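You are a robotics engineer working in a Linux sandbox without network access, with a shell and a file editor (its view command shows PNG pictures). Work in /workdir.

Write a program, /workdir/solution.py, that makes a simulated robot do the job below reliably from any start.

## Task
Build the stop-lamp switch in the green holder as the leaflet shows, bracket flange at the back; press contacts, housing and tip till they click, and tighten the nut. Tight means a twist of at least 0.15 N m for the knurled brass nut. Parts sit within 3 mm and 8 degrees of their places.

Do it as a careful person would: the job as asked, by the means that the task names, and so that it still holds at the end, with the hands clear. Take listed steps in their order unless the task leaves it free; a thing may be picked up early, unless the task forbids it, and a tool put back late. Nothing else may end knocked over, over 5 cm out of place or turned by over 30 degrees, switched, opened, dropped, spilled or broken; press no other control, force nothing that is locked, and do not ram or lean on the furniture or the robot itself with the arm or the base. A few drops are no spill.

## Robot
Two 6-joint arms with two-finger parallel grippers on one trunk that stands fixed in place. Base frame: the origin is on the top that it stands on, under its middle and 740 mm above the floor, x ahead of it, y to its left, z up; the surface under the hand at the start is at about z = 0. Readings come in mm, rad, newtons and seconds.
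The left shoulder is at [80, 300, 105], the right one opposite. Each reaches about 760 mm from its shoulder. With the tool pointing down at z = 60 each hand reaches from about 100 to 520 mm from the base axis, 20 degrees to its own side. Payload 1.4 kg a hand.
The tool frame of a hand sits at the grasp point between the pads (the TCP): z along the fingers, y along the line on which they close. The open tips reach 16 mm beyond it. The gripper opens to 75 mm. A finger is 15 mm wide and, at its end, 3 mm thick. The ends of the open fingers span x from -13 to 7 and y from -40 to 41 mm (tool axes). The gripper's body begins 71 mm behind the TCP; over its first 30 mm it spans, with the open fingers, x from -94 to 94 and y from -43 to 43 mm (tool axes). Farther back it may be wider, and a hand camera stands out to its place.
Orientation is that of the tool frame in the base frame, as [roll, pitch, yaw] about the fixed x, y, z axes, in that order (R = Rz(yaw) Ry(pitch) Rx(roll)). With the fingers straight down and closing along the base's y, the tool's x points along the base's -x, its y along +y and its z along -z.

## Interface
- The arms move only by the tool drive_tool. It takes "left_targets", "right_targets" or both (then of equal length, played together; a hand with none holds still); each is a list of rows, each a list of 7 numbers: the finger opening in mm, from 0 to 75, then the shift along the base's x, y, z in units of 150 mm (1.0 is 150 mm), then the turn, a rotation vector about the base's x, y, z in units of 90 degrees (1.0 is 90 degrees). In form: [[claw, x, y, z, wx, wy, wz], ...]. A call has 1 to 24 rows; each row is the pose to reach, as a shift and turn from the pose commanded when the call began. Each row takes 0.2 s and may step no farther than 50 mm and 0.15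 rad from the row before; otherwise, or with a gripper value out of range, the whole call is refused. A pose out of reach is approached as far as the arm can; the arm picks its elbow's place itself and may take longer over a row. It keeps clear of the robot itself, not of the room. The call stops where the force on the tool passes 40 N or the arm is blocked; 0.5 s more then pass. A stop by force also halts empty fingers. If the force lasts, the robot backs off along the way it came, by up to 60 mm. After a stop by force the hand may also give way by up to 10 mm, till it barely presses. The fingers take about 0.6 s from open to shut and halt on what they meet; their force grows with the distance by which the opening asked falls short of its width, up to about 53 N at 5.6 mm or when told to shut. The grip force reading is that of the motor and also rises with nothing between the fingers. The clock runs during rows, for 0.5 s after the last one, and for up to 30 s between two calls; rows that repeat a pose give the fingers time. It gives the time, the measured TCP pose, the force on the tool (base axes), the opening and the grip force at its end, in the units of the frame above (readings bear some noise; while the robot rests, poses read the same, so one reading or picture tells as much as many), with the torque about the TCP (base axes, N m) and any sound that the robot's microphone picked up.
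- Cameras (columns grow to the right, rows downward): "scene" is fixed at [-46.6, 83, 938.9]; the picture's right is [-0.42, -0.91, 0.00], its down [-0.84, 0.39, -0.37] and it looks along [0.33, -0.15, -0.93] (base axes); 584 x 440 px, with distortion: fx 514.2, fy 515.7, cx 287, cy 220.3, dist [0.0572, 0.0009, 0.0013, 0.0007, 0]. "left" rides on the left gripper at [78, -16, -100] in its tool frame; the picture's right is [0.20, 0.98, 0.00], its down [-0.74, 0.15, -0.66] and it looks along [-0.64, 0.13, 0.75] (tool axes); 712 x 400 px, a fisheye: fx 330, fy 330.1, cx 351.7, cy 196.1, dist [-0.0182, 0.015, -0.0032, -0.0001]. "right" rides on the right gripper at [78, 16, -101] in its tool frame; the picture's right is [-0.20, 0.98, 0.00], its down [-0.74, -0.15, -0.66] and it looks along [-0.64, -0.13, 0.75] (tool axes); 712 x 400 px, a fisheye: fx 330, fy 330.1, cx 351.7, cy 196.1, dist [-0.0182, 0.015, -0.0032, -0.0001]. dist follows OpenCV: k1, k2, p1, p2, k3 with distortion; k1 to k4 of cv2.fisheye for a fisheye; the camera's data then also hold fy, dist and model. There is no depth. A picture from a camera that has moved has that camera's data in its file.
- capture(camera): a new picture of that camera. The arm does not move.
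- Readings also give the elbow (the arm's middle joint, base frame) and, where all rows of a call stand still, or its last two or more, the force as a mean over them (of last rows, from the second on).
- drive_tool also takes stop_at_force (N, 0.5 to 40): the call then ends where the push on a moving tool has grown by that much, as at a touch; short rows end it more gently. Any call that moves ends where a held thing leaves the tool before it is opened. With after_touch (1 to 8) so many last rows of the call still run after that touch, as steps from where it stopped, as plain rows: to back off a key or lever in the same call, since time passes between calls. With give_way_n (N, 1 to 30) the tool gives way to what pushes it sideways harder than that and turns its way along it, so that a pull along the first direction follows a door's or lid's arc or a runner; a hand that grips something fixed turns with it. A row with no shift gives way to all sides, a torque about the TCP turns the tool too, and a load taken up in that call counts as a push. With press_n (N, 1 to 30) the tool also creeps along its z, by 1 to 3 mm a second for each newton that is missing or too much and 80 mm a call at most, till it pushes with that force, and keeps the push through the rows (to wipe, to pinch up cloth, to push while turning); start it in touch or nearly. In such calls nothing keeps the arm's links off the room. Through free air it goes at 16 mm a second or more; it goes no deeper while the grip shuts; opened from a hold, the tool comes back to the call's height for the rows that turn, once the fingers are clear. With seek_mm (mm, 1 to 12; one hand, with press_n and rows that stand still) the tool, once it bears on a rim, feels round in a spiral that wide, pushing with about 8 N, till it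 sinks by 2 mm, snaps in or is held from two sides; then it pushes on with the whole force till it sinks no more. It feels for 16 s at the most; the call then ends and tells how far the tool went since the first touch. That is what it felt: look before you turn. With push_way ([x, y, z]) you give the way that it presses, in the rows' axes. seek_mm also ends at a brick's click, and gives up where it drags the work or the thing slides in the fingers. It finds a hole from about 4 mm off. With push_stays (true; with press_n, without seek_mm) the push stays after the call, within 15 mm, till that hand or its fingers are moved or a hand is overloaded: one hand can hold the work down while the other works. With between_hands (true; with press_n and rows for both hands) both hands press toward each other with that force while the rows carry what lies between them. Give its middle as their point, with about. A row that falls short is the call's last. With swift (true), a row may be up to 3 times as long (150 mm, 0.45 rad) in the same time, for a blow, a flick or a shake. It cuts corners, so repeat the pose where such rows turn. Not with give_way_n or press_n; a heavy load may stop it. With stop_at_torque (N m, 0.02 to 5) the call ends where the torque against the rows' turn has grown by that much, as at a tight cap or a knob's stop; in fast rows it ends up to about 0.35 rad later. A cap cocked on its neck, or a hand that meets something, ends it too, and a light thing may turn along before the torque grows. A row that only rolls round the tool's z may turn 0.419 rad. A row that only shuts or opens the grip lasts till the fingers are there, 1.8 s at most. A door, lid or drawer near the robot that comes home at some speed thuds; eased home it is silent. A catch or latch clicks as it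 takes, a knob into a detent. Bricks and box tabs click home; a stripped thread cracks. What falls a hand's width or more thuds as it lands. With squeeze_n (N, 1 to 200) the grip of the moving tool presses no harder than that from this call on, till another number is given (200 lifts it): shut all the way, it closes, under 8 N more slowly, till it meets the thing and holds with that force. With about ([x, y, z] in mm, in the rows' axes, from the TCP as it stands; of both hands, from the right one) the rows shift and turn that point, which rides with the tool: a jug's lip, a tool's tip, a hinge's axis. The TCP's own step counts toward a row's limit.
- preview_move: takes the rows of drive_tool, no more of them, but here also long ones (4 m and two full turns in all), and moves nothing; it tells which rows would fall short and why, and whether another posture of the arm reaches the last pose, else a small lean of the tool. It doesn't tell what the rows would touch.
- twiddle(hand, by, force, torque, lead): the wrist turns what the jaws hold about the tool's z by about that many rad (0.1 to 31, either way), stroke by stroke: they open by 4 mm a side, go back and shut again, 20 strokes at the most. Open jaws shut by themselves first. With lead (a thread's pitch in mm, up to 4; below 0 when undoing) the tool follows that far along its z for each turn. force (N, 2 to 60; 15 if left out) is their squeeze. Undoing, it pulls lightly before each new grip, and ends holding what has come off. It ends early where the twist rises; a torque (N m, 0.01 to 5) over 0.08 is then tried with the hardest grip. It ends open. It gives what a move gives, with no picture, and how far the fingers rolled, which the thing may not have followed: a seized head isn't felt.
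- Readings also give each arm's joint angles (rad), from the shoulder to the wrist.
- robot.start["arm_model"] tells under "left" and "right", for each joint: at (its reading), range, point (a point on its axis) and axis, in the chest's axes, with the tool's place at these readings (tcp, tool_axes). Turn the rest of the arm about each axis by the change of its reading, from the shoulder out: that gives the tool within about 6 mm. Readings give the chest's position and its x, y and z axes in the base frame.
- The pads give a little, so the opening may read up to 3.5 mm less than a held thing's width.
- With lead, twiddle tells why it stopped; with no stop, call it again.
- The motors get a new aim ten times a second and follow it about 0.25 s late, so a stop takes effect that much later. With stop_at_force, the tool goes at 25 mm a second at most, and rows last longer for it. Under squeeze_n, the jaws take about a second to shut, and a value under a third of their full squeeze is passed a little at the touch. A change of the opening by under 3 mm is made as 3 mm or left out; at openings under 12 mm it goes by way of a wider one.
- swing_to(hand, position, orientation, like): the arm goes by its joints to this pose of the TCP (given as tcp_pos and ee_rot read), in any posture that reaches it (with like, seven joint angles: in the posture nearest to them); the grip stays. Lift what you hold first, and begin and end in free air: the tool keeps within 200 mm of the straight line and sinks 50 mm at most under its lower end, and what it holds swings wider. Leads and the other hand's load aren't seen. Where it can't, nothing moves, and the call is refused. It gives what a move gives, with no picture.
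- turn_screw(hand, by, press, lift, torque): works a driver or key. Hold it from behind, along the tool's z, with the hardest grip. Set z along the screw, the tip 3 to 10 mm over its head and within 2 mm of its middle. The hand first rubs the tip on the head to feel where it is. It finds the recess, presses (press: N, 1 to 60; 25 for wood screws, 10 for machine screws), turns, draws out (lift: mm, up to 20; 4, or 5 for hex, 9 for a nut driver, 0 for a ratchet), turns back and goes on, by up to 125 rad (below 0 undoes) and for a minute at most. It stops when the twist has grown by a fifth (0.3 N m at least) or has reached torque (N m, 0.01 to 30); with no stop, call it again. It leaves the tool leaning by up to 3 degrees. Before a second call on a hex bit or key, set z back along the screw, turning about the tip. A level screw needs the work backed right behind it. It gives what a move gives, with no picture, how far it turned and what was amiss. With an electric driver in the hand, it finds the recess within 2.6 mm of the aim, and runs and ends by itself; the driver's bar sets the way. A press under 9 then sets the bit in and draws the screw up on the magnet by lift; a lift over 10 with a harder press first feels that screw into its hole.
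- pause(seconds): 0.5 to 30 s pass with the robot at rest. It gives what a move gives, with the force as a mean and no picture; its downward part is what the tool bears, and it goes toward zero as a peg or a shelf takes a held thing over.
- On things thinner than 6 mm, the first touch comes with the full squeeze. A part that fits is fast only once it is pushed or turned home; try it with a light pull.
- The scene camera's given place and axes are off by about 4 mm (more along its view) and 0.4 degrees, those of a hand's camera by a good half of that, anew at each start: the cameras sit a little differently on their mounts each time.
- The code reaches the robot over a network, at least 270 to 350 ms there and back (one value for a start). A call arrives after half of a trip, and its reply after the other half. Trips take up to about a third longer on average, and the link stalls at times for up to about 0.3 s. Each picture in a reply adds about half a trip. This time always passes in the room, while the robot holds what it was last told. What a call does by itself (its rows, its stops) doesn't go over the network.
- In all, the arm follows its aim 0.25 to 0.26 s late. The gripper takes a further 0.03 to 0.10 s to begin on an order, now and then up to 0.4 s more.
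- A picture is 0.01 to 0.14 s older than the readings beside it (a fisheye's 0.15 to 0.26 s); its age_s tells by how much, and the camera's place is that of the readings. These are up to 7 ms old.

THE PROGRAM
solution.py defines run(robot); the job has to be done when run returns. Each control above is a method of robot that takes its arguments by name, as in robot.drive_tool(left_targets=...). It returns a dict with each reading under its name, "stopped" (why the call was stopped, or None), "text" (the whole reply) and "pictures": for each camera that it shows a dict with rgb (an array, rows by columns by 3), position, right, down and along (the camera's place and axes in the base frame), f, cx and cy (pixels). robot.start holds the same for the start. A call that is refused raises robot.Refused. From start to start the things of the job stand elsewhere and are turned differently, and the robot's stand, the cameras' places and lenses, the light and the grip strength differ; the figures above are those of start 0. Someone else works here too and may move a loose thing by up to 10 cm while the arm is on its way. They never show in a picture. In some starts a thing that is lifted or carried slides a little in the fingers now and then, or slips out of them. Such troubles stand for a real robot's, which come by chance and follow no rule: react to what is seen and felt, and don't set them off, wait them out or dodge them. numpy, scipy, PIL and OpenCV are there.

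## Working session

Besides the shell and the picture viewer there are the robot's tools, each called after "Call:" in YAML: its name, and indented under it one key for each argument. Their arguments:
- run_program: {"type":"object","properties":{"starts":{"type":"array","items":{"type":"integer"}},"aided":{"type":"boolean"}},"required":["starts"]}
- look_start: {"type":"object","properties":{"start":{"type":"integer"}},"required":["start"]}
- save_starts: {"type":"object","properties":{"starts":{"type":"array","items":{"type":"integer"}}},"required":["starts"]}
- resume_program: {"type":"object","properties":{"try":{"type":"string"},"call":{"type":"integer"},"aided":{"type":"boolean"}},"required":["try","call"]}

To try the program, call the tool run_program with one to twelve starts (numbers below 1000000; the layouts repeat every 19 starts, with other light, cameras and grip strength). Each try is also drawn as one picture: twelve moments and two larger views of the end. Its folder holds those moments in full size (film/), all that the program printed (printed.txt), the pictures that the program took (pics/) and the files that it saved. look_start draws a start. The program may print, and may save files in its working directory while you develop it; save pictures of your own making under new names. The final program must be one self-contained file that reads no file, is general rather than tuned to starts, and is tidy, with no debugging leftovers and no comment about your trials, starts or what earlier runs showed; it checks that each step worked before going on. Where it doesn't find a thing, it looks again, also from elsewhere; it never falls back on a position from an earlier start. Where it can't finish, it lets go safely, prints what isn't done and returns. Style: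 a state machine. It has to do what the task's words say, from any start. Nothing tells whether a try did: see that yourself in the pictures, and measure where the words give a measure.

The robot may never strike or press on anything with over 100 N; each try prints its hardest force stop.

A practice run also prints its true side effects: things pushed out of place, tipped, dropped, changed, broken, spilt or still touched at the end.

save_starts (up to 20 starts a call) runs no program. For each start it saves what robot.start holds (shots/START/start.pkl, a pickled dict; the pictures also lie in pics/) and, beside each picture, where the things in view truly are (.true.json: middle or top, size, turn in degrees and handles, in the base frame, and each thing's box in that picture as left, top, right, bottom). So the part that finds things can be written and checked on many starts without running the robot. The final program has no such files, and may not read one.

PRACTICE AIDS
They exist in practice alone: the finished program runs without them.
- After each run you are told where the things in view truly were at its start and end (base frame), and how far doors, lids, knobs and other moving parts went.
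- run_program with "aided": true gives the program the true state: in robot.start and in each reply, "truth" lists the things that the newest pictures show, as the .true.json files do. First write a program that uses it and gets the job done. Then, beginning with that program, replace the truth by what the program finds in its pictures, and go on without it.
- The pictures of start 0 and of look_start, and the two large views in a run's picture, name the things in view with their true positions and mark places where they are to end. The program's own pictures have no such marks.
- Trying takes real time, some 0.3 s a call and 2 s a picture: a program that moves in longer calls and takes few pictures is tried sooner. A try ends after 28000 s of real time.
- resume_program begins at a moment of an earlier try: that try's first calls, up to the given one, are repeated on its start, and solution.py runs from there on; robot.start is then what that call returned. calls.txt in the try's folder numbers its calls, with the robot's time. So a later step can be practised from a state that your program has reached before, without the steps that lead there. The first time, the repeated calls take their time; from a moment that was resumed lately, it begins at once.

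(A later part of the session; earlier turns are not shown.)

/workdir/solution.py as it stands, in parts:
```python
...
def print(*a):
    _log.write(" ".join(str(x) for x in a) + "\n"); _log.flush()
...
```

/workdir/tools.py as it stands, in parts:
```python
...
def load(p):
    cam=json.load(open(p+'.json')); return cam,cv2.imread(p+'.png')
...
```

```bash
cd /workdir && cat src/e_bench.py src/f_find.py
```

```text
# ---------------------------------------------------------------------------- the bench

class Floor:
    """Where the cameras have seen bare table, and how high whatever covers the rest may be."""

    CELL = 4
    CORNER = np.array([-120, -640])

    def __init__(self):
        self.free = np.zeros((210, 320), bool)
        self.cells = np.dstack([*np.indices(self.free.shape)]) * self.CELL + self.CORNER
        self.heights = np.zeros(self.free.shape, np.float32)

    def carve(self, view):
        points = np.dstack([self.cells, np.zeros(self.free.shape)])
        pixels = view.project(points)
        rays = unit(points - view.eye)
        bare = sample(cv2.erode(view.tints["table"], np.ones((3, 3))), pixels) > 0.6
        self.free |= bare & view.shows(pixels) & (rays[..., 2] < -0.45) & (rays @ view.pose[:3, 2] > 0.3)

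    def outline(self, shape, place, grow):
        """The cells under a shape."""
        mask = np.zeros(self.free.shape, np.uint8)
        for corners in shape.corners:
            hull = cv2.convexHull(np.float32(carry(place, corners)[:, :2] - self.CORNER)[:, ::-1] / self.CELL)
            cv2.fillConvexPoly(mask, hull.round().astype(np.int32), 1)
        return cv2.distanceTransform(1 - mask, cv2.DIST_L2, 3) <= grow / self.CELL

    def explain(self, shape, place):
        top = min(60, carry(place, np.vstack(shape.corners))[:, 2].max())
        self.free |= self.outline(shape, place, 7 + 0.25 * top)

    def update(self, behind):
        """Large covered patches are the leaflets, leaning back from x = behind on, or the wall."""
        covered = cv2.morphologyEx(np.uint8(~self.free), cv2.MORPH_OPEN, np.ones((3, 3), np.uint8))
        large = cv2.morphologyEx(covered, cv2.MORPH_OPEN, np.ones((15, 15), np.uint8)) > 0
        large = (cv2.dilate(np.uint8(large), np.ones((7, 7), np.uint8)) & covered) > 0
        leaning = large & (self.cells[..., 0] > behind)
        run = np.zeros(self.free.shape)
        for row in range(1, len(run)):
            run[row] = (run[row - 1] + self.CELL) * leaning[row]
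        beside = cv2.dilate(np.uint8(self.free & (self.cells[..., 0] > 170)), np.ones((131, 1), np.uint8))
        wall = (np.cumsum(beside, axis=1) == 0) & (self.cells[..., 1] < -440)
        self.small = (covered > 0) & ~large
        self.heights = np.where(wall, 600, np.maximum(run * 1.45, 36 * self.small).clip(0, 270))
        self.beyond = cv2.erode(np.uint8(large), np.ones((7, 7), np.uint8)) > 0
        self.levels = np.r_[5:45:10, 50:300:15]
        self.gaps = np.array([cv2.distanceTransform(np.uint8(self.heights < level), cv2.DIST_L2, 5)
                              for level in self.levels]) * self.CELL - self.CELL / 2

    def cell(self, points):
        row, column = ((np.asarray(points)[..., :2] - self.CORNER) / self.CELL).round().astype(int).T
        return row.clip(0, self.free.shape[0] - 1), column.clip(0, self.free.shape[1] - 1)

    def distance(self, points):
        """About how far the points are from the things that no model explains."""
        aside = self.gaps[(slice(None), *self.cell(points))]
        above = points[:, 2] - self.levels[:, None] - 5
        return np.where(aside > 0, np.hypot(aside, above.clip(0)), above).min(axis=0)


class Bench:
    """The two arms, all that is known to stand on the table, and safe ways between it."""

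    def __init__(self, robot):
        self.robot = robot
        self.right, self.left = Arm(robot, "right"), Arm(robot, "left")
        self.floor = Floor()
        self.things = {"mast": (MAST, pose())}
        for arm in (self.right, self.left):
            self.things[arm.side + " foot"] = (FOOT, pose([*arm.base[:2], 0]))
        self.held = {}
        self.ceiling = 55

    @property
    def holder(self):
        return self.things["holder"][1]

    def other(self, arm):
        return self.left if arm is self.right else self.right

    def put(self, name, shape, place):
        self.things[name] = (shape, place)

    def look(self, arm):
        view = arm.look()
        view.other_hands = self.other(arm).solids()
        return view

    def look_from_above(self):
        view = View(self.robot.capture(camera="scene")["pictures"]["scene"])
        view.other_hands = self.right.solids() + self.left.solids()
        return view

    def support(self, point):
        """The height of the fixtures' top, or of the table, under a point."""
        top, foot = np.array([[point[0], point[1], 40.0]]), np.array([[point[0], point[1], 0.0]])
        shares = [shape.first_hits(carry(inverse(place), top), carry(inverse(place), foot), 0).min()
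                  for shape, place in self.fixtures()]
        return 40 * (1 - min([1] + shares))

    def fixtures(self):
        return [self.things[name] for name in ("holder", "rack", "stand") if name in self.things]

    def near(self, point, radius, skip=()):
        return [(shape, place) for name, (shape, place) in self.things.items() if name not in skip
                and shape.distance(carry(inverse(place), [point]))[0] < radius]

    def distance(self, points, skip=(), limit=60):
        """The least distance of some points from the known things."""
        middle = points.mean(axis=0)
        radius = np.linalg.norm(points - middle, axis=1).max()
        return min([limit] + [shape.distance(carry(inverse(place), points)).min()
                              for shape, place in self.near(middle, radius + limit, skip)])

    def room(self, points, skip=(), limit=60):
        """The least distance of some points from all that stands on the table."""
        return min(self.distance(points, skip, limit), self.floor.distance(points).min())

    def finger_gap(self, tool, opening, skip=(), things=None):
        """How far the fingers keep from the table and the known things, finely measured."""
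        fingers = [tool @ place for place in finger_places(opening)]
        points = np.vstack([carry(place, FINGER_SKIN) for place in fingers])
        gaps = [12, points[:, 2].min()] if things is None else [12]
        for shape, place in self.near(tool[:3, 3], 75 + opening / 2, skip) if things is None else things:
            gaps.append(shape.distance(carry(inverse(place), points)).min())
            if gaps[-1] < 6 and shape not in (MAST, FOOT):
                gaps += [FINGER.distance(carry(inverse(finger) @ place, shape.skin(2))).min() for finger in fingers]
        return float(min(gaps))

    def body_gap(self, arm, joints, skip=()):
        """How far the palm, the camera and the links keep from the table and the things."""
        palm = carry(arm.true.forward(joints)[0], arm.palm.skin(18))
        balls = arm.balls(joints)[3:]
        return float(min(palm[:, 2].min(), self.room(palm, skip),
                         self.room(balls, (arm.side + " foot",), 100) - LINK_RADIUS))

    def arm_gap(self, arm, joints, other_joints=None):
        """How far one arm keeps from the other, less the distance that the robot itself wants."""
        other = self.other(arm)
        other_joints = other.joints if other_joints is None else other_joints
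        gaps = [cKDTree(other.balls(other_joints)).query(arm.balls(joints))[0].min() - 2 * LINK_RADIUS]
        for a, p, b, q in ((arm, joints, other, other_joints), (other, other_joints, arm, joints)):
            hand = np.vstack([carry(place, shape.skin(18)) for shape, place in a.solids(a.true.forward(p)[0])])
            gaps.append(cKDTree(b.balls(q)).query(hand)[0].min() - LINK_RADIUS)
            tool = b.true.forward(q)[0]
            if a is arm and np.linalg.norm(hand - tool[:3, 3], axis=1).min() < 220:
                gaps += [shape.distance(carry(inverse(place), hand)).min() for shape, place in b.solids(tool)]
        return float(min(gaps)) - 12

    def clearance(self, arm, joints):
        """How far an arm in a posture, with its load, keeps from everything."""
        tool = arm.true.forward(joints)[0]
        solids = arm.solids(tool, max(arm.opening, arm.grip))[:2]
        if arm.side in self.held:
            shape, seat = self.held[arm.side]
            solids.append((shape, tool @ seat))
        points = np.vstack([carry(place, shape.skin(7)) for shape, place in solids])
        return min(points[:, 2].min() - self.ceiling, self.room(points), self.body_gap(arm, joints),
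                   self.arm_gap(arm, joints))

    def raised(self, arm, joints, rise, inward=0):
        """A posture with the hand higher and nearer the arm's base, leaning if it has to."""
        tool = arm.true.forward(joints)[0]
        radial = unit((tool[:3, 3] - arm.base) * [1, 1, 0])
        for lean in np.arange(0, 60, 4) * DEG:
            aim = nudged(tool, np.r_[rise * Z - inward * radial, np.cross(radial, Z) * lean])
            result = arm.true.solve(aim, joints)
            if arm.true.room(result) > 0.02:
                return result
        return None

    def path_clear(self, arm, waypoints, margin):
        """Whether the way keeps the margin; near its ends, as much of it as they have."""
        postures = [waypoints[0]]
        for a, b in zip(waypoints, waypoints[1:]):
            count = int(np.abs((b - a) * [450, 400, 350, 250, 200, 130]).max() / 14) + 1
            postures += [a + (b - a) * (i + 1) / count for i in range(count)]
        ends = [self.clearance(arm, joints) for joints in (postures[0], postures[-1])]
        count = len(postures) - 1
        for index in sorted(range(1, count), key=lambda i: -(i & -i)):
            needed = min(margin, ends[0] + 2 * index - 3, ends[1] + 2 * (count - index) - 3)
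            if self.clearance(arm, postures[index]) < needed:
                return False
        return True

    def route(self, arm, goal, margin=14, start=None):
        """Joint waypoints from where the arm is to a posture, over and round the things."""
        start = arm.joints if start is None else start
        if self.path_clear(arm, [start, goal], margin):
            return [goal]
        heights = [arm.true.forward(joints)[0][2, 3] for joints in (start, goal)]
        for inward, level in itertools.product((0, 60, 130), (70, 100, 130, 165, 210)):
            vias = []
            for joints, height in zip((start, goal), heights):
                top = self.raised(arm, joints, max(level - height, 0))
                radius = norm((arm.true.forward(joints)[0][:3, 3] - arm.base)[:2])
                pull = min(inward, radius - 200)
                vias.append([top, self.raised(arm, top, 0, pull)] if pull > 0 and top is not None else [top])
            path = vias[0] + vias[1][::-1] + [goal]
            if all(joints is not None for joints in path) and self.path_clear(arm, [start] + path, margin):
                return path
        return None

    def go(self, arm, goal, margin=14):
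        """Takes an arm to a posture, after the other arm has made room if it must."""
        path = None if self.arm_gap(arm, goal) < 5 else self.route(arm, goal, margin)
        other = self.other(arm)
        if path is None and np.abs(other.joints - self.parking(other)).max() > 0.15:
            aside = self.route(other, self.parking(other), 8)
            if aside is not None:
                other.travel(aside)
                path = self.route(arm, goal, margin)
        if path is None:
            path = self.route(arm, goal, 4)
        if path is not None:
            arm.travel(path)
        return path is not None

    def parking(self, arm):
        point = arm.base * [1, 1, 0] + [190, 70 * (arm is self.left), 125]
        return arm.reach(pose(point, arm.attitude(point, 0)))

    def outlook(self, arm, target, distance, spin=0.0, tilt=0.0, lean=0.0, sight=(0, -0.25, 1)):
        """A free posture in which the camera sees a point in the given direction of its own."""
        for farther in (0, 20, 45, 80):
            for extra in np.arange(0, 50, 4) * DEG:
                rotation = arm.attitude(target, spin, lean + extra, tilt)
                eye = target - (distance + farther) * rotation @ arm.mount[:3, :3] @ unit(sight)
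                joints = arm.reach(pose(eye - rotation @ arm.mount[:3, 3], rotation))
                if joints is not None:
                    if self.clearance(arm, joints) > 16:
                        return joints
                    break
        return None


# ---------------------------------------------------------------------------- finding things

def lying_flat(shift, yaw):
    """Firmness of a pose that may slide and turn on the table."""
    return stiffness([shift, shift, 0.05], [0.001, 0.001, yaw])


def blobs(view, tint, height, smallest, largest):
    """Places of the patches of a colour whose area, in mm^2 at that height, is in a range."""
    mask = np.uint8(view.tints[tint] > 0.5)
    _, _, stats, centres = cv2.connectedComponentsWithStats(mask)
    found = []
    for area, pixel in zip(stats[1:, 4], centres[1:]):
        if area >= 3 and view.ray(pixel)[2] < -0.35:
            point = view.at_height(pixel, height)
            if smallest <= area * (norm(point - view.eye) / view.focal[0]) ** 2 <= largest:
                found.append(point)
    return found


def holder_candidates(view):
    """Poses of the holder that the scene picture allows, the likeliest first."""
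    fits = []
    for point in blobs(view, "green", 20, 400, 4500):
        if not 120 < point[0] < 520 or abs(point[1]) > 450:
            continue
        place = pose(point * [1, 1, 0])
        pixel = view.project(place[:3, 3])
        search = Search(view, pixel, 12, span_in(view, HOLDER, place))
        tries = [(*search.peak(search.edge_scores(HOLDER, place @ spun(Z, yaw))), yaw)
                 for yaw in np.arange(-45, 46, 5) * DEG]
        score, shift, yaw = max(tries, key=lambda t: t[0])
        start = pose(view.at_height(pixel + shift, 0), turn(Z * yaw))
        fit = fit_thing([view], HOLDER, start, lying_flat(5, 0.1), reaches=NARROW)
        fits.append((score + fit.agreement, fit.pose))
    return sorted(fits, key=lambda f: -f[0])


def register(bench, view, rough=False, sighting=True):
    """Fits a hand camera's pose to the fixtures in its picture; False if they don't show."""
    names = [name for name in ("holder", "rack", "stand") if name in bench.things]
    fixtures = [bench.things[name] for name in names if norm(bench.things[name][1][:3, 3] - view.eye) < 330]
    others = [thing for name, thing in bench.things.items() if name not in names]
    if not fixtures:
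        return False
    prior, fits = view.pose, []
    for depth in (0, -7, 7) if rough else (0,):
        view.pose = shifted(prior, depth * unit(bench.holder[:3, 3] - prior[:3, 3]))
        if rough:
            aim_camera(view, HOLDER, bench.holder, 56, np.arange(-8, 9, 2) * DEG)
        firmness = stiffness(12, 0.06) if rough else stiffness(2, 0.01)
        fits.append(fit_camera(view, fixtures, firmness, others))
    fit = max(fits, key=lambda f: f.agreement)
    view.fit = fit
    view.registered = fit.agreement > 0.55 and fit.count > 90
    view.pose = fit.pose if view.registered else prior
    if view.registered and sighting:
        view.arm.sightings.append((view.joints, fit.pose, fit.information))
    return view.registered


def colour_of(bench, view, kind, name):
    """Where a picture has the kind's colour that no known thing explains, and where it is open."""
    known = [thing for key, thing in bench.things.items() if key != name]
    covers = cv2.dilate(view.mask(view.hands()), np.ones((7, 7), np.uint8)) | view.blind
    explained = view.mask(known, tint=kind.tint) | view.mask([t for t in known if t[0].tints[0] is None])
    if kind.tint == "white":
        explained |= view.mask(known, tint="grey")
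    opened = np.float32(1 - covers)
    return view.tints[kind.tint] * opened * (1 - cv2.dilate(explained, np.ones((3, 3), np.uint8))), opened


def seeds(bench, view, kind, name):
    """Places, at the height of the kind's middle, where a picture shows a patch that may be it."""
    colour, opened = colour_of(bench, view, kind, name)
    mask = cv2.morphologyEx(np.uint8(colour > 0.45), cv2.MORPH_CLOSE, np.ones((3, 3), np.uint8))
    _, _, stats, centres = cv2.connectedComponentsWithStats(mask)
    height, found = carry(kind.rests[0], kind.centre)[2], []
    for area, pixel in zip(stats[1:, 4], centres[1:]):
        if area < 6 or view.ray(pixel)[2] > -0.5:
            continue
        point = view.at_height(pixel, height)
        share = area / (view.scale_at(point) * kind.size) ** 2
        if 0.035 < share < 1.6 and not bench.floor.beyond[bench.floor.cell(point)]:
            found.append(point)
    return found


def view_merit(view, kind, point):
    """How well a picture shows a thing at a place: large, from above and uncovered."""
    ring = point + kind.size / 2 * np.array([[0, 0, 0], [1, 0, 0], [-1, 0, 0], [0, 1, 0], [0, -1, 0]])
    free = view.shows(view.project(ring), 6) & ~view.hidden(ring, (), 2)
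    steep = -unit(point - view.eye)[2]
    return view.scale_at(point) * free[0] * free.mean() ** 3 * min(1, 1.4 * steep) ** 2


class Finder:
    """Tries poses of one thing on the part of a picture around a point."""

    def __init__(self, bench, view, kind, name, point, radius):
        self.bench, self.view, self.kind = bench, view, kind
        self.pixel, scale = view.project(point), view.scale_at(point)
        self.search = Search(view, self.pixel, radius * scale + 2, 0.75 * kind.size * scale + 12)
        self.colour, self.opened = (self.search.cut(image) for image in colour_of(bench, view, kind, name))
        self.others = bench.near(point, 90, skip=(name,))

    def fill(self, place):
        return self.search.fill_scores(self.kind.shape, place, self.kind.tint, self.colour, self.opened)

    def slide(self, place):
        """The best score of a pose slid over its level, and that pose."""
        score, shift = self.search.peak(self.search.edge_scores(self.kind.shape, place) + 0.6 * self.fill(place))
        middle = carry(place, self.kind.centre)
        return score, shifted(place, self.view.at_height(self.view.project(middle) + shift, middle[2]) - middle)

    def judge(self, place, tilt=2 * DEG):
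        """Fits a pose to the edges; its score from 0 to 1 and the fitted pose."""
        firmness = stiffness([3, 3, 0.7], [tilt, tilt, 0.15 if self.kind.fold else 0.03 + 0.1 * abs(place[2, 0])])
        fit = fit_thing([self.view], self.kind.shape, place, firmness, self.others, (4, 3, 2.2, 1.6, 1.6))
        shift = np.round(self.view.project(carry(fit.pose, self.kind.centre)) - self.pixel).astype(int)
        shift = shift.clip(-self.search.radius, self.search.radius)
        middle = carry(fit.pose, self.kind.centre)
        centred = shifted(fit.pose, self.view.at_height(self.view.project(middle) - shift, middle[2]) - middle)
        fill = self.fill(centred)[shift[1] + self.search.radius, shift[0] + self.search.radius]
        return 0.55 * fit.agreement * min(1, fit.count / 25) + 0.45 * float(fill), fit.pose

    def best(self, rests, levels=None):
        """The best of all turns of some rests, on the table or on a fixture."""
        tries = []
        for rest in rests:
            height = carry(rest, self.kind.centre)[2]
            for level in self.levels(height) if levels is None else levels:
                foot = self.view.at_height(self.pixel, level + height) - height * Z
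                tries += [self.slide(pose(foot, turn(Z * yaw)) @ rest) for yaw in self.kind.yaws(rest)]
        tries.sort(key=lambda t: -t[0])
        return max((self.judge(place) for _, place in tries[:4]), key=lambda t: t[0])

    def levels(self, height):
        levels = {0.0}
        for level in (0, 8, 20):
            top = self.bench.support(self.view.at_height(self.pixel, level + height))
            if abs(top - level) < 7:
                levels.add(round(top, 1))
        return levels


def sightings(bench, views, kind, name, rests, points):
    """The thing's best pose near each point, scored in the two pictures that show it best."""
    found = []
    for point in points:
        ranked = sorted(views, key=lambda view: -view_merit(view, kind, point))[:2]
        ranked = [view for view in ranked if view_merit(view, kind, point) > 0.3]
        if not ranked:
            continue
        score, place = Finder(bench, ranked[0], kind, name, point, 3 + 0.25 * kind.size).best(rests)
        if len(ranked) > 1 and score > 0.25:
            finder = Finder(bench, ranked[1], kind, name, carry(place, kind.centre), 2.5)
            score = 0.6 * score + 0.4 * finder.judge(finder.slide(place)[1])[0]
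        found.append((score, place))
    return sorted(found, key=lambda f: -f[0])


def clusters(bench, views, kind, name):
    """One point for each place where the pictures show the kind's colour."""
    points = [(view_merit(view, kind, point), point) for view in views for point in seeds(bench, view, kind, name)]
    kept = []
    for merit, point in sorted(points, key=lambda p: -p[0]):
        if merit > 0.3 and all(norm(point - other) > 4 + 0.25 * kind.size for other in kept):
            kept.append(point)
    return kept
```

```bash
cd /workdir && cat src/g_plan.py src/h_setup.py exp/save.py exp/e1.py dev.py t.py fake.py
```

```text
# ---------------------------------------------------------------------------- choosing grips

FINGER_ENDS = np.vstack([carry(place, FINGER.corners[0]) for place in finger_places(0)])


class Hold:
    """One grip on a part at one place: where the tool is then and what that costs."""

    def __init__(self, index, grip, place, cost):
        self.index, self.grip, self.place, self.cost = index, grip, place, cost
        self.tool = place @ grip.pose
        self.checked, self.opening, self.drop = False, grip.width + 8, 0.0


class Site:
    """A place where a part is taken or left: its pose, the lift above it and how far it may fall."""

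    def __init__(self, variants, lift, drop=0.0, taking=False, lean_cost=1.0):
        self.variants, self.lift, self.drop = variants, lift, drop
        self.taking, self.lean_cost = taking, lean_cost


def holds_at(arm, kind, site):
    """For each grip, the ways of holding at a site that pass the quick tests, cheapest first."""
    poses = np.array([grip.pose for grip in kind.grips])
    result = {}
    for place in site.variants:
        tools = place @ poses
        ends = (tools[:, 2, :3] @ FINGER_ENDS.T).min(axis=1) + tools[:, 2, 3]
        widths = np.array([grip.width for grip in kind.grips])
        ends = ends - np.abs(tools[:, 2, 1]) * (widths / 2 + 2) + site.drop
        rooms = {}
        for index in np.flatnonzero((tools[:, 2, 2] < -0.48) & (np.abs(tools[:, 2, 1]) < 0.5) & (ends > -0.3)):
            tool = tools[index]
            key = tuple(tool[:3, :2].round(3).ravel())
            if key not in rooms:
                rooms[key] = min(arm.true.room(arm.true.guess(shifted(tool, lift * Z)) - arm.true.errors[:6])
                                 for lift in (0, site.lift))
            if rooms[key] > 0.01:
                lean = np.arccos(min(1, -tool[2, 2])) / (25 * DEG)
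                cost = site.lean_cost * lean ** 2 + 6 * max(0, 0.16 - rooms[key]) + 2 * abs(tool[2, 1])
                result.setdefault(index, []).append(Hold(index, kind.grips[index], place, cost))
    return {index: sorted(holds, key=lambda hold: hold.cost) for index, holds in result.items()}


def check_hold(bench, arm, name, kind, site, hold):
    """Adds to a hold's cost what tight room costs there; infinite if the hand doesn't fit."""
    hold.checked = True
    width, skip = hold.grip.width, (name,)
    postures = [arm.reach(shifted(hold.tool, lift * Z)) for lift in (0, site.lift / 2, site.lift)]
    if any(joints is None for joints in postures):
        hold.cost = np.inf
        return
    body = min(bench.body_gap(arm, joints, skip) for joints in postures)
    if body < 3 or bench.finger_gap(hold.tool, width + 1.5, things=[(kind.shape, hold.place)]) < 0:
        hold.cost = np.inf
        return
    best = np.inf
    for spare, drop in itertools.product((9, 6, 4.5) if site.taking else (5, 3.6),
                                         np.linspace(0, site.drop, 4) if site.drop else (0,)):
        extra = 0.25 * ((9 if site.taking else 5) - spare) + 0.2 * drop
        if extra >= best:
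            continue
        tool = shifted(hold.tool, drop * Z)
        near = min(bench.finger_gap(tool, opening, skip) for opening in (width, width + spare))
        flat = np.ptp(carry(hold.place, kind.corners)[:, 2]) < 3
        if near < (-0.3 if flat else 0.4):
            continue
        aside = min(bench.finger_gap(shifted(tool, lift * Z), width + spare, skip) for lift in (3, 8, 16))
        tips = np.vstack([carry(tool @ place, FINGER.skin(7)) for place in finger_places(width + spare)])
        unknown = bench.floor.distance(tips).min()
        if aside > 0.4 and unknown > -3:
            extra += 0.4 * max(0, 1.5 - near) + 0.6 * max(0, 4 - aside) + 0.5 * max(0, 5 - unknown)
            if extra < best:
                best, hold.opening, hold.drop = extra, width + spare, drop
    hold.cost += best + 0.15 * max(0, 15 - body)


def cheapest_move(bench, arm, name, kind, source, targets, most=np.inf):
    """The cheapest pair of holds, with the same grip, at the source and at one of the targets."""
    takes = holds_at(arm, kind, source)
    pairs = []
    for site, extra, leaves in targets:
        pairs += [(site, extra + kind.grips[index].cost, takes[index], leaves[index])
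                  for index in takes if index in leaves]
    for _ in range(1500):
        if not pairs:
            break
        site, extra, starts, ends = min(pairs, key=lambda p: p[1] + p[2][0].cost + p[3][0].cost)
        cost = extra + starts[0].cost + ends[0].cost
        if not cost < most:
            break
        if starts[0].checked and ends[0].checked:
            return cost, starts[0], ends[0]
        where, holds = (site, ends) if not ends[0].checked else (source, starts)
        check_hold(bench, arm, name, kind, where, holds[0])
        holds.sort(key=lambda hold: hold.cost)
    return None


def free_spot(bench, name, kind):
    """A bare place on the table where the right hand has the most freedom."""
    wanted = bench.right.base * [1, 1, 0] + 235 * unit((bench.holder[:3, 3] - bench.right.base) * [1, 1, 0])
    spots = [wanted + [x, y, 0] for x in range(-110, 150, 12) for y in range(-130, 170, 12)]

    def cost(spot):
        radius = norm((spot - bench.right.base)[:2])
        room = bench.room(np.array([spot + 3 * Z]), (name,), 90) - kind.size / 2
        return 3 * max(0, 55 - room) + 0.6 * abs(radius - 255) + 0.15 * norm(spot - bench.holder[:3, 3])

    return min(spots, key=cost)


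def stopovers(bench, name, kind, seat_holds):
    """Poses on the table from which the part gets to its seat, each with what is left to do."""
    spot, arm = free_spot(bench, name, kind), bench.right
    sites = []
    for rest in kind.rests:
        if steadiness(kind, rest) < 0.2:
            continue
        for yaw in kind.yaws(rest)[::2]:
            site = Site(kind.variants(pose(spot, turn(Z * yaw)) @ rest), 30, drop=1.0)
            sites.append([site, np.inf, holds_at(arm, kind, site)])
    ahead = {index: holds[0].cost for index, holds in seat_holds.items() if np.isfinite(holds[0].cost)}
    for _ in range(4):
        for entry in sites:
            costs = [holds[0].cost + kind.grips[index].cost + ahead[index]
                     for index, holds in entry[2].items() if index in ahead]
            entry[1] = min([entry[1]] + [STOPOVER_COST + cost for cost in costs])
        ahead = {}
        for _, left, holds in sites:
            for index in holds:
                ahead[index] = min(ahead.get(index, np.inf), left + holds[index][0].cost)
    return [entry for entry in sites if np.isfinite(entry[1])]


STOPOVER_COST = 5.0


def steadiness(kind, rest):
    """The tilt that a resting part takes without falling over; a round one may roll."""
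    corners = carry(rest, kind.corners)
    feet = corners[corners[:, 2] < 0.25][:, :2]
    if kind.fold == 0 and abs(rest[2, 2]) < 0.5:
        return np.ptp(feet, axis=0).max() / kind.size
    margin = cv2.pointPolygonTest(cv2.convexHull(np.float32(feet)), (0.0, 0.0), True)
    return margin / carry(rest, kind.centre)[2]


def watch_posture(bench, shape, place, busy):
    """A posture in which the left camera sees a part and the holder from the side."""
    arm, target = bench.left, carry(place, np.vstack(shape.corners).mean(axis=0))
    right_eye = (bench.right.true.forward(busy[0])[0] @ bench.right.mount)[:3, 3]
    covers = bench.right.solids(bench.right.true.forward(busy[0])[0]) + bench.near(target, 200)
    lowest = carry(place, shape.skin(3))
    lowest = lowest[lowest[:, 2] < lowest[:, 2].min() + 14]
    marks = carry(bench.holder, HOLDER.points[HOLDER.points[:, 2] > 7][::12]) + 0.5 * Z

    def merit(eye):
        shares = []
        for points in (lowest, marks):
            hidden = np.zeros(len(points), bool)
            for thing, at in covers:
                hidden |= thing.hides(carry(inverse(at), points), carry(inverse(at), eye), -0.3)
            shares.append(1 - hidden.mean())
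        across = np.sin(angle_between(eye - target, right_eye - target))
        return shares[0] * min(1, 2 * shares[1]) * across * (200 / norm(eye - target)) ** 0.7

    def fits(joints):
        camera = inverse(arm.true.forward(joints)[0] @ arm.mount)
        seen = unit(carry(camera, [target, bench.holder[:3, 3]]))
        framed = (np.abs(seen[:, 0]) < 0.62) & (seen[:, 1] > -0.4) & (seen[:, 1] < -0.1 + 0.6 * np.abs(seen[:, 0]))
        return (framed.all() and (seen[:, 2] > 0).all() and bench.clearance(arm, joints) > 10
                and min(bench.arm_gap(arm, joints, other) for other in busy) > 14)

    toward = heading(arm.base - target)
    eyes = [target + distance * np.array([np.cos(toward + a) * np.cos(e), np.sin(toward + a) * np.cos(e), np.sin(e)])
            for distance in (175, 225) for a in np.arange(-75, 46, 15) * DEG for e in np.array([16, 26, 36, 46]) * DEG]
    staying = merit((arm.tool @ arm.mount)[:3, 3]) if fits(arm.joints) else 0
    for value, eye in sorted(((merit(eye), eye) for eye in eyes), key=lambda e: -e[0]):
        if staying > 0.8 * value:
            break
        for lean, spin in itertools.product(np.arange(10, 71, 12) * DEG, np.array([0, -35, 35, -70, 70, -100, 100]) * DEG):
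            rotation = arm.attitude(eye, spin, lean)
            sight = (rotation @ arm.mount[:3, :3]).T @ unit(target - eye)
            if sight[2] > 0.7 and sight[1] < 0.3:
                joints = arm.reach(pose(eye - rotation @ arm.mount[:3, 3], rotation))
                if joints is not None and fits(joints):
                    return joints
    return arm.joints if staying else None


# ---------------------------------------------------------------------------- getting ready

class Trouble(Exception):
    """A step could not be done."""


CALIBRATION_LOOKS = [(255, 0, 0, 0, 0), (230, 50, 0, 0, 0.3), (200, 95, 0, 0, 0), (205, 20, 20, 5, -0.4),
                     (205, -45, 0, 0, -0.3), (200, -95, 0, 0, 0), (205, -20, -18, 5, 0.4), (200, 0, 0, 22, 0)]


def scene_view(bench):
    return View(bench.robot.capture(camera="scene")["pictures"]["scene"])


def park(bench, arm):
    """Draws a hand back toward its own base."""
    point = arm.base * [1, 1, 0] + [190, -60 * arm.sign * (arm is bench.left), 125]
    goal = arm.reach(pose(point, arm.attitude(point, 0)))
    return bench.go(arm, goal) if "holder" in bench.things else arm.travel([goal])


def fit_mounts(bench):
    for arm in (bench.right, bench.left):
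        views = [(View(bench.robot.start["pictures"][arm.side]), arm.opening)]
        park(bench, arm)
        views.append((arm.look(), arm.opening))
        score = arm.fit_mount(views)
        print(arm.side, "mount", round(score, 2), arm.mount[:3, 3].round(2))


def calibrate(bench, arm, views):
    """Looks at the holder from many postures to learn the arm's errors."""
    for distance, spin, tilt, lean, aside in CALIBRATION_LOOKS:
        goal = bench.outlook(arm, carry(bench.holder, 15 * Z), distance, spin * DEG * arm.sign,
                             tilt * DEG, lean * DEG, (aside, -0.22, 1))
        if goal is None or not bench.go(arm, goal):
            print("no look", arm.side, spin, goal)
            continue
        view = arm.look()
        before = view.pose
        if (len(arm.sightings) > 3 and register(bench, view)) or register(bench, view, rough=True):
            arm.calibrate()
        print(arm.side, spin, view.registered, round(view.fit.agreement, 2), view.fit.count,
              (gap(view.pose, before) * [1, 1, 1, 57, 57, 57]).round(1))
        views.append(view)
    return len(arm.sightings) >= 4


def survey(bench, arm, views):
    """Looks over the arm's half of the table."""
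    centre = bench.holder[:3, 3]
    rows = (-270, -140, -10) if arm is bench.right else (120, 250)
    for index, y in enumerate(rows):
        for x in (130, 260, 390)[::1 if index % 2 == 0 else -1]:
            target = np.array([x, centre[1] + y, 0])
            target[0] = max(x, arm.base[0] + np.sqrt(max(0, 160 ** 2 - (target[1] - arm.base[1]) ** 2)))
            for spin in ((60, 100, 0, -60) if x < 200 else (0, 50, -50, 100)):
                goal = bench.outlook(arm, target, 225, spin * DEG * arm.sign, sight=(0, -0.15, 1))
                if goal is not None and bench.go(arm, goal):
                    view = arm.look()
                    before = view.pose
                    register(bench, view)
                    print(arm.side, target.round(), spin, view.registered,
                          (gap(view.pose, before) * [1, 1, 1, 57, 57, 57]).round(1))
                    views.append(view)
                    break
            else:
                print("no survey", target)


import pickle, os, time
np.set_printoptions(precision=2, suppress=True, linewidth=170)
def view_data(v):
    return dict(rgb=v.rgb, f=v.focal[0], fy=v.focal[1], cx=v.middle[0], cy=v.middle[1], dist=v.dist, model="fisheye" if v.fisheye else "x",
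                position=v.read_pose[:3, 3], right=v.read_pose[:3, 0], down=v.read_pose[:3, 1], along=v.read_pose[:3, 2],
                pose=v.pose, side=v.arm.side if v.arm else None, joints=v.joints, registered=v.registered, hand=[t for s, t in v.hand])
def arm_data(a):
    return dict(errors=a.true.errors, **{k: getattr(a, k) for k in ("mount", "read", "command", "bias", "grip", "opening", "sightings")})
_log = open("log.txt", "a")
def print(*a):
    _log.write(" ".join(str(x) for x in a) + "\n"); _log.flush()
class Proxy:
    def __init__(s, robot, start): s.r, s.start = robot, start
    def __getattr__(s, k): return getattr(s.r, k)
def load_bench(robot, path):
    st = pickle.load(open(path, "rb"))
    b = Bench(Proxy(robot, st["start"]))
    b.put("holder", HOLDER, st["holder"]); b.floor.free = st["free"]; b.floor.update(b.holder[0, 3] + 50)
    for a in (b.left, b.right):
        d = dict(st["arms"][a.side]); a.true.errors = d.pop("errors"); a.__dict__.update(d)
    return b, st
def run(robot):
    print(os.getcwd(), os.path.exists('/workdir/src'))
    t0 = time.process_time()
    b = Bench(robot); views = []
    fit_mounts(b)
    sv = scene_view(b); views.append(sv)
    b.put("holder", HOLDER, holder_candidates(sv)[0][1])
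    for v in (sv, View(robot.start["pictures"]["scene"])): b.floor.carve(v)
    for s, p in b.things.values(): b.floor.explain(s, p)
    b.floor.update(b.holder[0, 3] + 50)
    for arm in (b.left, b.right):
        calibrate(b, arm, views)
        for v in views[1:]:
            if v.registered: b.floor.carve(v)
        b.floor.update(b.holder[0, 3] + 50)
        survey(b, arm, views)
        arm.calibrate(); print(arm.side, arm.true.errors * ([1e3] * 9 + [1] * 3 + [1e3] * 3 + [1, 1]))
        park(b, arm)
    print("cpu", time.process_time() - t0, "t", b.right.reply["t"])
    pickle.dump(dict(start={k: v for k, v in robot.start.items() if k != "pictures"}, holder=b.holder, views=[view_data(v) for v in views],
                     arms={a.side: arm_data(a) for a in (b.left, b.right)}, free=b.floor.free), open("state.pkl", "wb"))
import glob,pickle,json,sys,time
for f in sorted(glob.glob('/workdir/src/*.py')): exec(compile(open(f).read(),f,'exec'))
from tools import grid
np.set_printoptions(precision=2,suppress=True,linewidth=160)
def draw(view,things,centre=None,half=60,sc=4,others=()):
    im=view.rgb[...,::-1]
    if centre is None: x0=y0=0;h,w=im.shape[:2]
    else:
        c=view.project(centre);x0,y0=int(c[0]-half),int(c[1]-half);h=w=2*half
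    M=np.array([[sc,0,-x0*sc+(sc-1)/2],[0,sc,-y0*sc+(sc-1)/2]],float)
    o=cv2.warpAffine(im,M,(int(w*sc),int(h*sc)),flags=cv2.INTER_CUBIC)
    for s,t in things:
        p,tg=view.seen_edges(s,t,list(others)+[x for x in things if x[1] is not t])
        for u in view.project(carry(t,p))@M[:,:2].T+M[:,2]: cv2.circle(o,(int(u[0]*8),int(u[1]*8)),8,(0,0,255),-1,cv2.LINE_AA,3)
    return o
def tcp_of(r,side): return pose(r[side+'_tcp_pos'],Rotation.from_euler('xyz',r[side+'_ee_rot']).as_matrix())
def bundle(build,par,free,obs,iters=6,reaches=(3,2.5,2,1.6,1.6,1.6),firm=None,verbose=True):
    """obs: list of dict(view, place, others, move='camera'|'thing'|None, group)"""
    par=dict(par)
    for it in range(iters):
        S=build(**par);Sd=[build(**{**par,k:par[k]+1e-3}) for k in free]
        groups={}
        for o in obs: groups.setdefault(o.get('group',id(o)),len(groups))
        n=len(free)+6*len(groups);H=np.eye(n)*1e-6;g=np.zeros(n);res=[]
        H[:len(free),:len(free)]+=np.eye(len(free))*2
        for o in obs:
            v,T=o['view'],o['place'];eye=carry(inverse(T),v.eye);P,Tg=S.edges(eye)
            keep=~S.hides(P,eye)&v.shows(v.project(carry(T,P)))&~v.hidden(carry(T,P),o.get('others',()))
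            if keep.sum()<5: continue
            w,off,wt,sl,cl=edge_terms(v,T,P[keep],Tg[keep],reaches[min(it,len(reaches)-1)])
            A=np.zeros((keep.sum(),n))
            for j,s in enumerate(Sd):
                Pd=s.edges(eye)[0]
                if len(Pd)==len(P): A[:,j]=(((Pd-P)[keep]@T[:3,:3].T)*sl).sum(1)*1e3
            k=len(free)+6*groups[o.get('group',id(o))]
            if o['move']=='camera': A[:,k:k+6]=-np.c_[sl,np.cross(w-v.eye,sl)]
            elif o['move']=='thing': A[:,k:k+6]=np.c_[sl,np.cross(w-T[:3,3],sl)]
            H+=(A.T*wt)@A;g+=(A.T*wt)@off;res.append(np.sqrt((wt*off**2).sum()/wt.sum()))
            H[k:k+6,k:k+6]+=stiffness(5,.1) if firm is None else firm
        d=np.linalg.solve(H,g)
        for j,k in enumerate(free): par[k]+=d[j]
        for o in obs:
            k=len(free)+6*groups[o.get('group',id(o))]
            if o['move']=='camera': o['view'].pose=nudged(o['view'].pose,d[k:k+6])
            elif o['move']=='thing': o['place']=nudged(o['place'],d[k:k+6])
    sd=np.sqrt(np.diag(np.linalg.inv(H)))*.5
    if verbose: print('rms',np.mean(res).round(3),{k:(round(float(par[k]),2),round(float(sd[j]),2)) for j,k in enumerate(free)})
    return par
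class Stub:
    def __init__(s,start): s.start=start
def make_view(d,b):
    v=View(d);v.pose=d['pose'];v.joints=d['joints'];v.registered=d['registered']
    if d['side']: v.arm=getattr(b,d['side']);v.hand=list(zip([FINGER,FINGER,CARRIAGE],d['hand']))
    return v
def load_state(path):
    st=pickle.load(open(path,'rb'));b=Bench(Stub(st['start']));b.put('holder',HOLDER,st['holder']);b.floor.free=st['free']
    for a in(b.left,b.right):
        d=dict(st['arms'][a.side]);a.true.errors=d.pop('errors');a.__dict__.update(d)
    return b,[make_view(d,b) for d in st['views']]
def truth(n):
    T={}
    for f in glob.glob(f'/workdir/shots/{n%19}/pics/*.true.json'):
        for t in json.load(open(f))['things']: T[t['name'].split()[-1] if 'switch plunger' not in t['name'] else 'x']=t
    return T
from dev import *
for n in map(int,sys.argv[1:]):
    b,V=load_state(f'runs/005_start{n}/state.pkl');T=truth(n);ims=[]
    for v in V: b.floor.carve(v)
    b.floor.update(b.holder[0,3]+50)
    off=b.holder[:3,3]-[{6:270,17:270}.get(n,320),-180 if n==12 else -80,0]
    for name in('rack','stand','housing','tip','base','slider','bracket','nut','plunger','spring','washer'):
        t=time.time();K=KINDS[name];P=clusters(b,V,K,name)
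        F=sightings(b,V,K,name,K.rests[:1],P)
        if not F: print(n,name,'none');continue
        b.put(name,K.shape,F[0][1]);c=F[0][1][:3,3]-off
        print(n,name,len(P),[round(s,2) for s,_ in F[:3]],(c-T[name]['centre'])[:2] if name in T else c,round(c[2],1),'%.1fs'%(time.time()-t))
        v=max(V,key=lambda v:view_merit(v,K,carry(F[0][1],K.centre)));h=int(v.scale_at(F[0][1][:3,3])*K.size*.7+5)
        ims.append(cv2.resize(draw(v,[(K.shape,F[0][1])],carry(F[0][1],K.centre),h,120/h),(240,240)))
    cv2.imwrite(f'v/f{n}.png',grid(ims,6))
# kinematic stand-in for the robot: checks rows, no real pictures
from dev import *
class Fake:
    class Refused(Exception): pass
    def __init__(s,n):
        s.start=pickle.load(open(f'/workdir/shots/{n}/start.pkl','rb'));s.ch={k:Chain(s.start,k) for k in('left','right')}
        s.q={k:c.home.copy() for k,c in s.ch.items()};s.g={k:75. for k in s.q};s.t=0;s.calls=0
    def reply(s):
        r=dict(t=s.t,stopped=None,text='')
        for k,c in s.ch.items():
            T=c.plain(s.q[k])[0];r.update({k+'_tcp_pos':T[:3,3],k+'_ee_rot':Rotation.from_matrix(T[:3,:3]).as_euler('xyz'),k+'_opening':s.g[k],k+'_joint angles':np.insert(s.q[k],2,0),k+'_contact_force':[0,0,0]})
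        return r
    def drive_tool(s,**kw):
        s.calls+=1
        for k in s.q:
            rows=kw.get(k+'_targets')
            if not rows: continue
            assert len(rows)<=24
            T0=last=s.ch[k].plain(s.q[k])[0]
            for r in rows:
                T=nudged(T0,np.r_[np.array(r[1:4])*150,np.array(r[4:])*np.pi/2]);g=gap(T,last);last=T
                assert norm(g[:3])<=50 and norm(g[3:])<=.15,g
                s.q[k]=s.ch[k].solve(T,s.q[k]);s.g[k]=r[0];s.t+=.2
        return s.reply()
    def capture(s,camera):
        p=dict(s.start['pictures'][camera])
        if camera!='scene':
            T=s.ch[camera].plain(s.q[camera])[0]@Arm(s,camera).read_mount
            p.update(position=T[:3,3],right=T[:3,0],down=T[:3,1],along=T[:3,2])
        return dict(pictures={camera:p})
```

```bash
cd /workdir && ls v runs runs/005_start0 runs/005_start0/pics | head -150; cat shots/0/pics/000_scene.true.json | head -c 4000
```

```text
runs:
002_start9
003_start0
004_start0
004_start2
004_start3
005_start0
005_start1
005_start12
005_start6
006_start0

runs/005_start0:
calls.txt
film
film.png
pics
printed.txt
solution.py
state.pkl

runs/005_start0/pics:
000_left.json
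000_left.png
000_right.json
000_right.png
000_scene.json
000_scene.png
002_right.json
002_right.png
005_left.json
005_left.png
006_scene.json
006_scene.png
008_left.json
008_left.png
011_left.json
011_left.png
014_left.json
014_left.png
016_left.json
016_left.png
019_left.json
019_left.png
021_left.json
021_left.png
024_left.json
024_left.png
026_left.json
026_left.png
029_left.json
029_left.png
031_left.json
031_left.png
034_left.json
034_left.png
036_left.json
036_left.png
039_left.json
039_left.png
041_left.json
041_left.png
045_right.json
045_right.png
048_right.json
048_right.png
050_right.json
050_right.png
053_right.json
053_right.png
055_right.json
055_right.png
058_right.json
058_right.png
060_right.json
060_right.png
063_right.json
063_right.png
065_right.json
065_right.png
068_right.json
068_right.png
070_right.json
070_right.png
072_right.json
072_right.png
075_right.json
075_right.png
078_right.json
078_right.png
080_right.json
080_right.png
083_right.json
083_right.png
085_right.json
085_right.png

v:
a.png
b.png
f0.png
f1.png
sc0.png
sc12.png
sc16.png
sc4.png
sc8.png
tops.png
z0.png
z1.png
{"time_s": 0.0, "things": [{"name": "white terminal base", "centre": [326.0, 42.0, 14.0], "size": [34.0, 28.0, 28.0], "yaw": -48.0, "tilt": 0, "foot_top_z": [0.0, 28.0], "box": [216, 214, 236, 235]}, {"name": "steel spring", "centre": [312.0, -24.0, 7.0], "size": [8.0, 8.0, 14.0], "yaw": 172.0, "tilt": 0, "foot_top_z": [0.0, 14.0], "box": [258, 215, 263, 221]}, {"name": "yellow slider", "centre": [349.0, -142.0, 8.0], "size": [15.0, 15.0, 16.0], "yaw": -131.0, "tilt": 0, "foot_top_z": [0.0, 16.0], "box": [302, 174, 311, 186]}, {"name": "black plunger", "centre": [297.0, -14.0, 20.0], "size": [11.0, 11.0, 41.0], "yaw": -107.0, "tilt": 0, "foot_top_z": [0.0, 41.0], "box":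 [256, 219, 262, 230]}, {"name": "pedal bracket", "centre": [216.0, -108.0, 2.0], "size": [26.0, 32.0, 22.0], "yaw": 18.0, "tilt": 34, "foot_top_z": [-17.0, 20.0], "box": [309, 233, 332, 255]}, {"name": "steel washer", "centre": [265.0, -223.0, 6.0], "size": [23.0, 24.0, 2.0], "yaw": -98.0, "tilt": 0, "foot_top_z": [5.0, 7.0], "box": [355, 194, 367, 205]}, {"name": "blue switch housing", "centre": [300.0, -320.0, 26.0], "size": [34.0, 28.0, 51.0], "yaw": 179.0, "tilt": 0, "foot_top_z": [0.0, 51.0], "box": [385, 151, 410, 178]}, {"name": "knurled brass nut", "centre": [157.0, -307.0, 5.0], "size": [23.0, 24.0, 9.0], "yaw": -72.0, "tilt": 0, "foot_top_z": [0.0, 9.0], "box": [419, 223, 432, 236]}, {"name": "red rubber tip", "centre": [428.0, -273.0, 6.0], "size": [14.0, 14.0, 12.0], "yaw": 157.0, "tilt": 0, "foot_top_z": [0.0, 12.0], "box": [343, 122, 350, 130]}, {"name": "fifth switch plunger", "centre": [405.0, 286.0, 31.0], "handles": [[409.0, 285.0, 35.0]], "moves": "slides", "axis": [-0.64, 0.23, -0.73], "now": 0.0, "shut_open": [0.0, 8.0], "box": [86, 233, 90, 239]}, {"name": "white door switch", "centre": [402.0, 287.0, 8.0], "size": [45.0, 18.0, 28.0], "yaw": -20.0, "tilt": 43, "foot_top_z": [-18.0, 33.0], "box": [83, 230, 98, 253]}, {"name": "sixth switch plunger", "centre": [406.0, 225.0, 31.0], "handles": [[409.0, 225.0, 35.0]], "moves": "slides", "axis": [-0.68, -0.08, -0.73], "now": 0.0, "shut_open": [0.0, 8.0], "box": [117, 220, 123, 226]}, {"name": "third switch plunger", "centre": [325.0, 286.0, 31.0], "handles": [[329.0, 285.0, 35.0]], "moves": "slides", "axis": [-0.64, 0.23, -0.73], "now": 0.0, "shut_open": [0.0, 8.0], "box": [99, 270, 103, 276]}, {"name": "white door switch", "centre": [402.0, 224.0, 8.0], "size": [45.0, 18.0, 28.0], "yaw": 7.0, "tilt": 43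, "foot_top_z": [-18.0, 33.0], "box": [117, 218, 132, 240]}, {"name": "white door switch", "centre": [322.0, 287.0, 8.0], "size": [45.0, 18.0, 28.0], "yaw": -20.0, "tilt": 43, "foot_top_z": [-18.0, 33.0], "box": [96, 267, 111, 291]}, {"name": "fourth switch plunger", "centre": [326.0, 224.0, 31.0], "handles": [[330.0, 223.0, 35.0]], "moves": "slides", "axis": [-0.68, 0.05, -0.73], "now": 0.0, "shut_open": [0.0, 8.0], "box": [132, 256, 137, 262]}]}
```

View /workdir/start0/pics/000_scene.png

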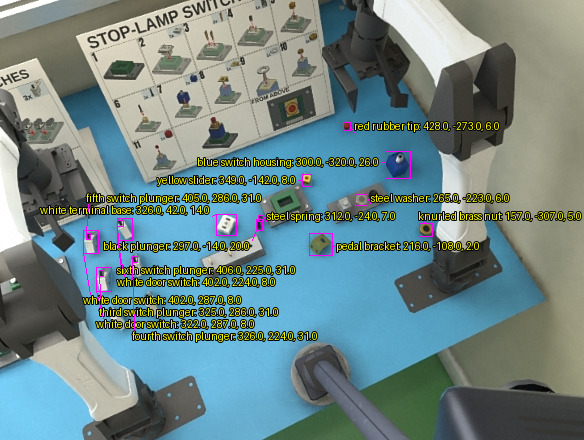

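```bash
cd /workdir && cat sheet.py tools.py; python3 -c "
import pickle
st,log=pickle.load(open('runs/004_start0/log.pkl','rb'))
print([ (i,l[0] if isinstance(l,tuple) else l.get('tag')) for i,l in enumerate(log)])
"; ls runs/004_start0/pics | grep png | tr '\n' ' '
```

```text
import sys,cv2,numpy as np,glob,os
# sheet.py out cols scale x0,y0,x1,y1 files...
out,cols,sc,box=sys.argv[1],int(sys.argv[2]),float(sys.argv[3]),sys.argv[4]
ims=[]
for f in sys.argv[5:]:
    im=cv2.imread(f)
    if box!='-':
        x0,y0,x1,y1=map(int,box.split(','));im=im[y0:y1,x0:x1]
    im=cv2.resize(im,None,fx=sc,fy=sc,interpolation=cv2.INTER_CUBIC)
    cv2.putText(im,os.path.basename(f)[:-4],(3,16),0,0.55,(0,0,255),2);ims.append(im)
h=max(i.shape[0] for i in ims);w=max(i.shape[1] for i in ims)
ims=[cv2.copyMakeBorder(i,0,h-i.shape[0],0,w-i.shape[1],0) for i in ims]
while len(ims)%cols: ims.append(ims[0]*0)
cv2.imwrite('v/'+out+'.png',np.vstack([np.hstack(ims[k:k+cols]) for k in range(0,len(ims),cols)]))
import cv2,numpy as np,json,pickle
def project(cam,P):
    P=np.asarray(P,float); d=P-np.asarray(cam['position'])
    x=d@np.asarray(cam['right']); y=d@np.asarray(cam['down']); z=d@np.asarray(cam['along'])
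    k=cam['dist']
    if cam['model']=='fisheye':
        r=np.hypot(x,y)+1e-9; t=np.arctan2(r,z); t2=t*t
        td=t*(1+t2*(k[0]+t2*(k[1]+t2*(k[2]+t2*k[3]))))
        a,b=td*x/r,td*y/r
    else:
        x=x/z;y=y/z;r2=x*x+y*y; g=1+r2*(k[0]+r2*(k[1]+r2*k[4]))
        a=x*g+2*k[2]*x*y+k[3]*(r2+2*x*x); b=y*g+k[2]*(r2+2*y*y)+2*k[3]*x*y
    return np.stack([cam['f']*a+cam['cx'],cam['fy']*b+cam['cy']],-1)
def top(cam,im,x0,x1,y0,y1,z=0,s=1.0):
    X,Y=np.meshgrid(np.arange(x1,x0,-1/s),np.arange(y1,y0,-1/s),indexing='ij')
    uv=project(cam,np.stack([X,Y,np.full_like(X,z)],-1)).astype(np.float32)
    return cv2.remap(im,uv[...,0],uv[...,1],cv2.INTER_CUBIC)
def load(p):
    cam=json.load(open(p+'.json')); return cam,cv2.imread(p+'.png')
def vview(cam,im,P,half=25,n=300):
    C=np.asarray(cam['position']);P=np.asarray(P,float);a=P-C;D=np.linalg.norm(a);a/=D
    r=np.cross(a,[0,0,1]);r/=np.linalg.norm(r);d=np.cross(a,r)
    u=np.linspace(-half,half,n);U,V=np.meshgrid(u,u)
    uv=project(cam,P+U[...,None]*r+V[...,None]*d).astype(np.float32)
    return cv2.remap(im,uv[...,0],uv[...,1],cv2.INTER_LANCZOS4)
def grid(ims,cols):
    ims=list(ims)
    while len(ims)%cols: ims.append(ims[0]*0)
    return np.vstack([np.hstack(ims[k:k+cols]) for k in range(0,len(ims),cols)])
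[(0, 'cal'), (1, 'cal'), (2, 'cal'), (3, 'cal'), (4, 'cal'), (5, 'cal'), (6, 'cal'), (7, 'cal'), (8, 'cal'), (9, 'cal'), (10, 'cal'), (11, 'cal'), (12, 'cal'), (13, 'cal'), (14, 'cal'), (15, 'cal'), (16, 'cal'), (17, 'cal'), (18, 'cal'), (19, 'cal'), (20, 'cal'), (21, 'cal'), (22, 'fr'), (23, 'fr'), (24, 'fr0'), (25, 'fr0'), (26, 'fr0'), (27, 'fr0'), (28, 'fr0'), (29, 'fr0'), (30, 'fr0'), (31, 'fr0'), (32, 'fr0'), (33, 'fr0'), (34, 'fr0'), (35, 'fr0'), (36, 'fr0'), (37, 'fr0'), (38, 'fr0'), (39, 'fr0'), (40, 'fr0'), (41, 'fr1'), (42, 'fr1'), (43, 'fr1'), (44, 'fr1'), (45, 'fr1'), (46, 'fr1'), (47, 'fr1'), (48, 'fr1'), (49, 'fr1'), (50, 'fr1'), (51, 'fr1'), (52, 'fr1'), (53, 'fr1'), (54, 'fr1'), (55, 'fr1'), (56, 'fr1'), (57, 'fr1'), (58, 'fr2'), (59, 'fr2'), (60, 'fr2'), (61, 'fr2'), (62, 'fr2'), (63, 'fr2'), (64, 'fr2'), (65, 'fr2'), (66, 'fr2'), (67, 'fr2'), (68, 'fr2'), (69, 'fr2'), (70, 'fr2'), (71, 'fr2'), (72, 'fr2'), (73, 'fr2'), (74, 'fr2'), (75, 'frz'), (76, 'frz'), (77, 'frz'), (78, 'frz'), (79, 'frz'), (80, 'frz'), (81, 'frz'), (82, 'leaf'), (83, 'leaf'), (84, ''), (85, ''), (86, 'lf'), (87, 'fing'), (88, 'fing'), (89, 'fing'), (90, 'fing'), (91, 'fing'), (92, 'fing'), (93, 'fing'), (94, ''), (95, 'cal'), (96, 'cal'), (97, 'cal'), (98, 'cal'), (99, 'cal'), (100, 'cal'), (101, 'cal'), (102, 'cal'), (103, 'cal'), (104, 'cal')]
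000_left.png 000_right.png 000_scene.png 002_right.png 005_right.png 007_right.png 010_right.png 012_right.png 014_right.png 017_right.png 019_right.png 022_right.png 024_right.png 027_right.png 029_right.png 032_right.png 034_right.png 037_right.png 039_right.png 042_right.png 044_right.png 047_right.png 049_right.png 051_right.png 054_right.png 058_right.png 066_right.png 080_right.png 089_right.png 103_right.png 112_right.png 125_right.png 132_right.png 136_right.png 138_right.png 141_right.png 145_left.png 148_left.png 149_right.png 151_left.png 152_right.png 154_left.png 155_right.png 158_left.png 159_right.png 161_left.png 162_right.png 165_left.png 166_right.png 168_left.png 169_right.png 173_left.png 175_left.png 177_left.png 179_left.png 181_left.png 184_left.png 186_left.png 188_left.png 190_left.png 192_left.png 
```

```bash
cd /workdir && python3 sheet.py a 1 2.2 60,0,660,300 runs/004_start0/pics/136_right.png runs/004_start0/pics/138_right.png
```

```text
(no output)
```

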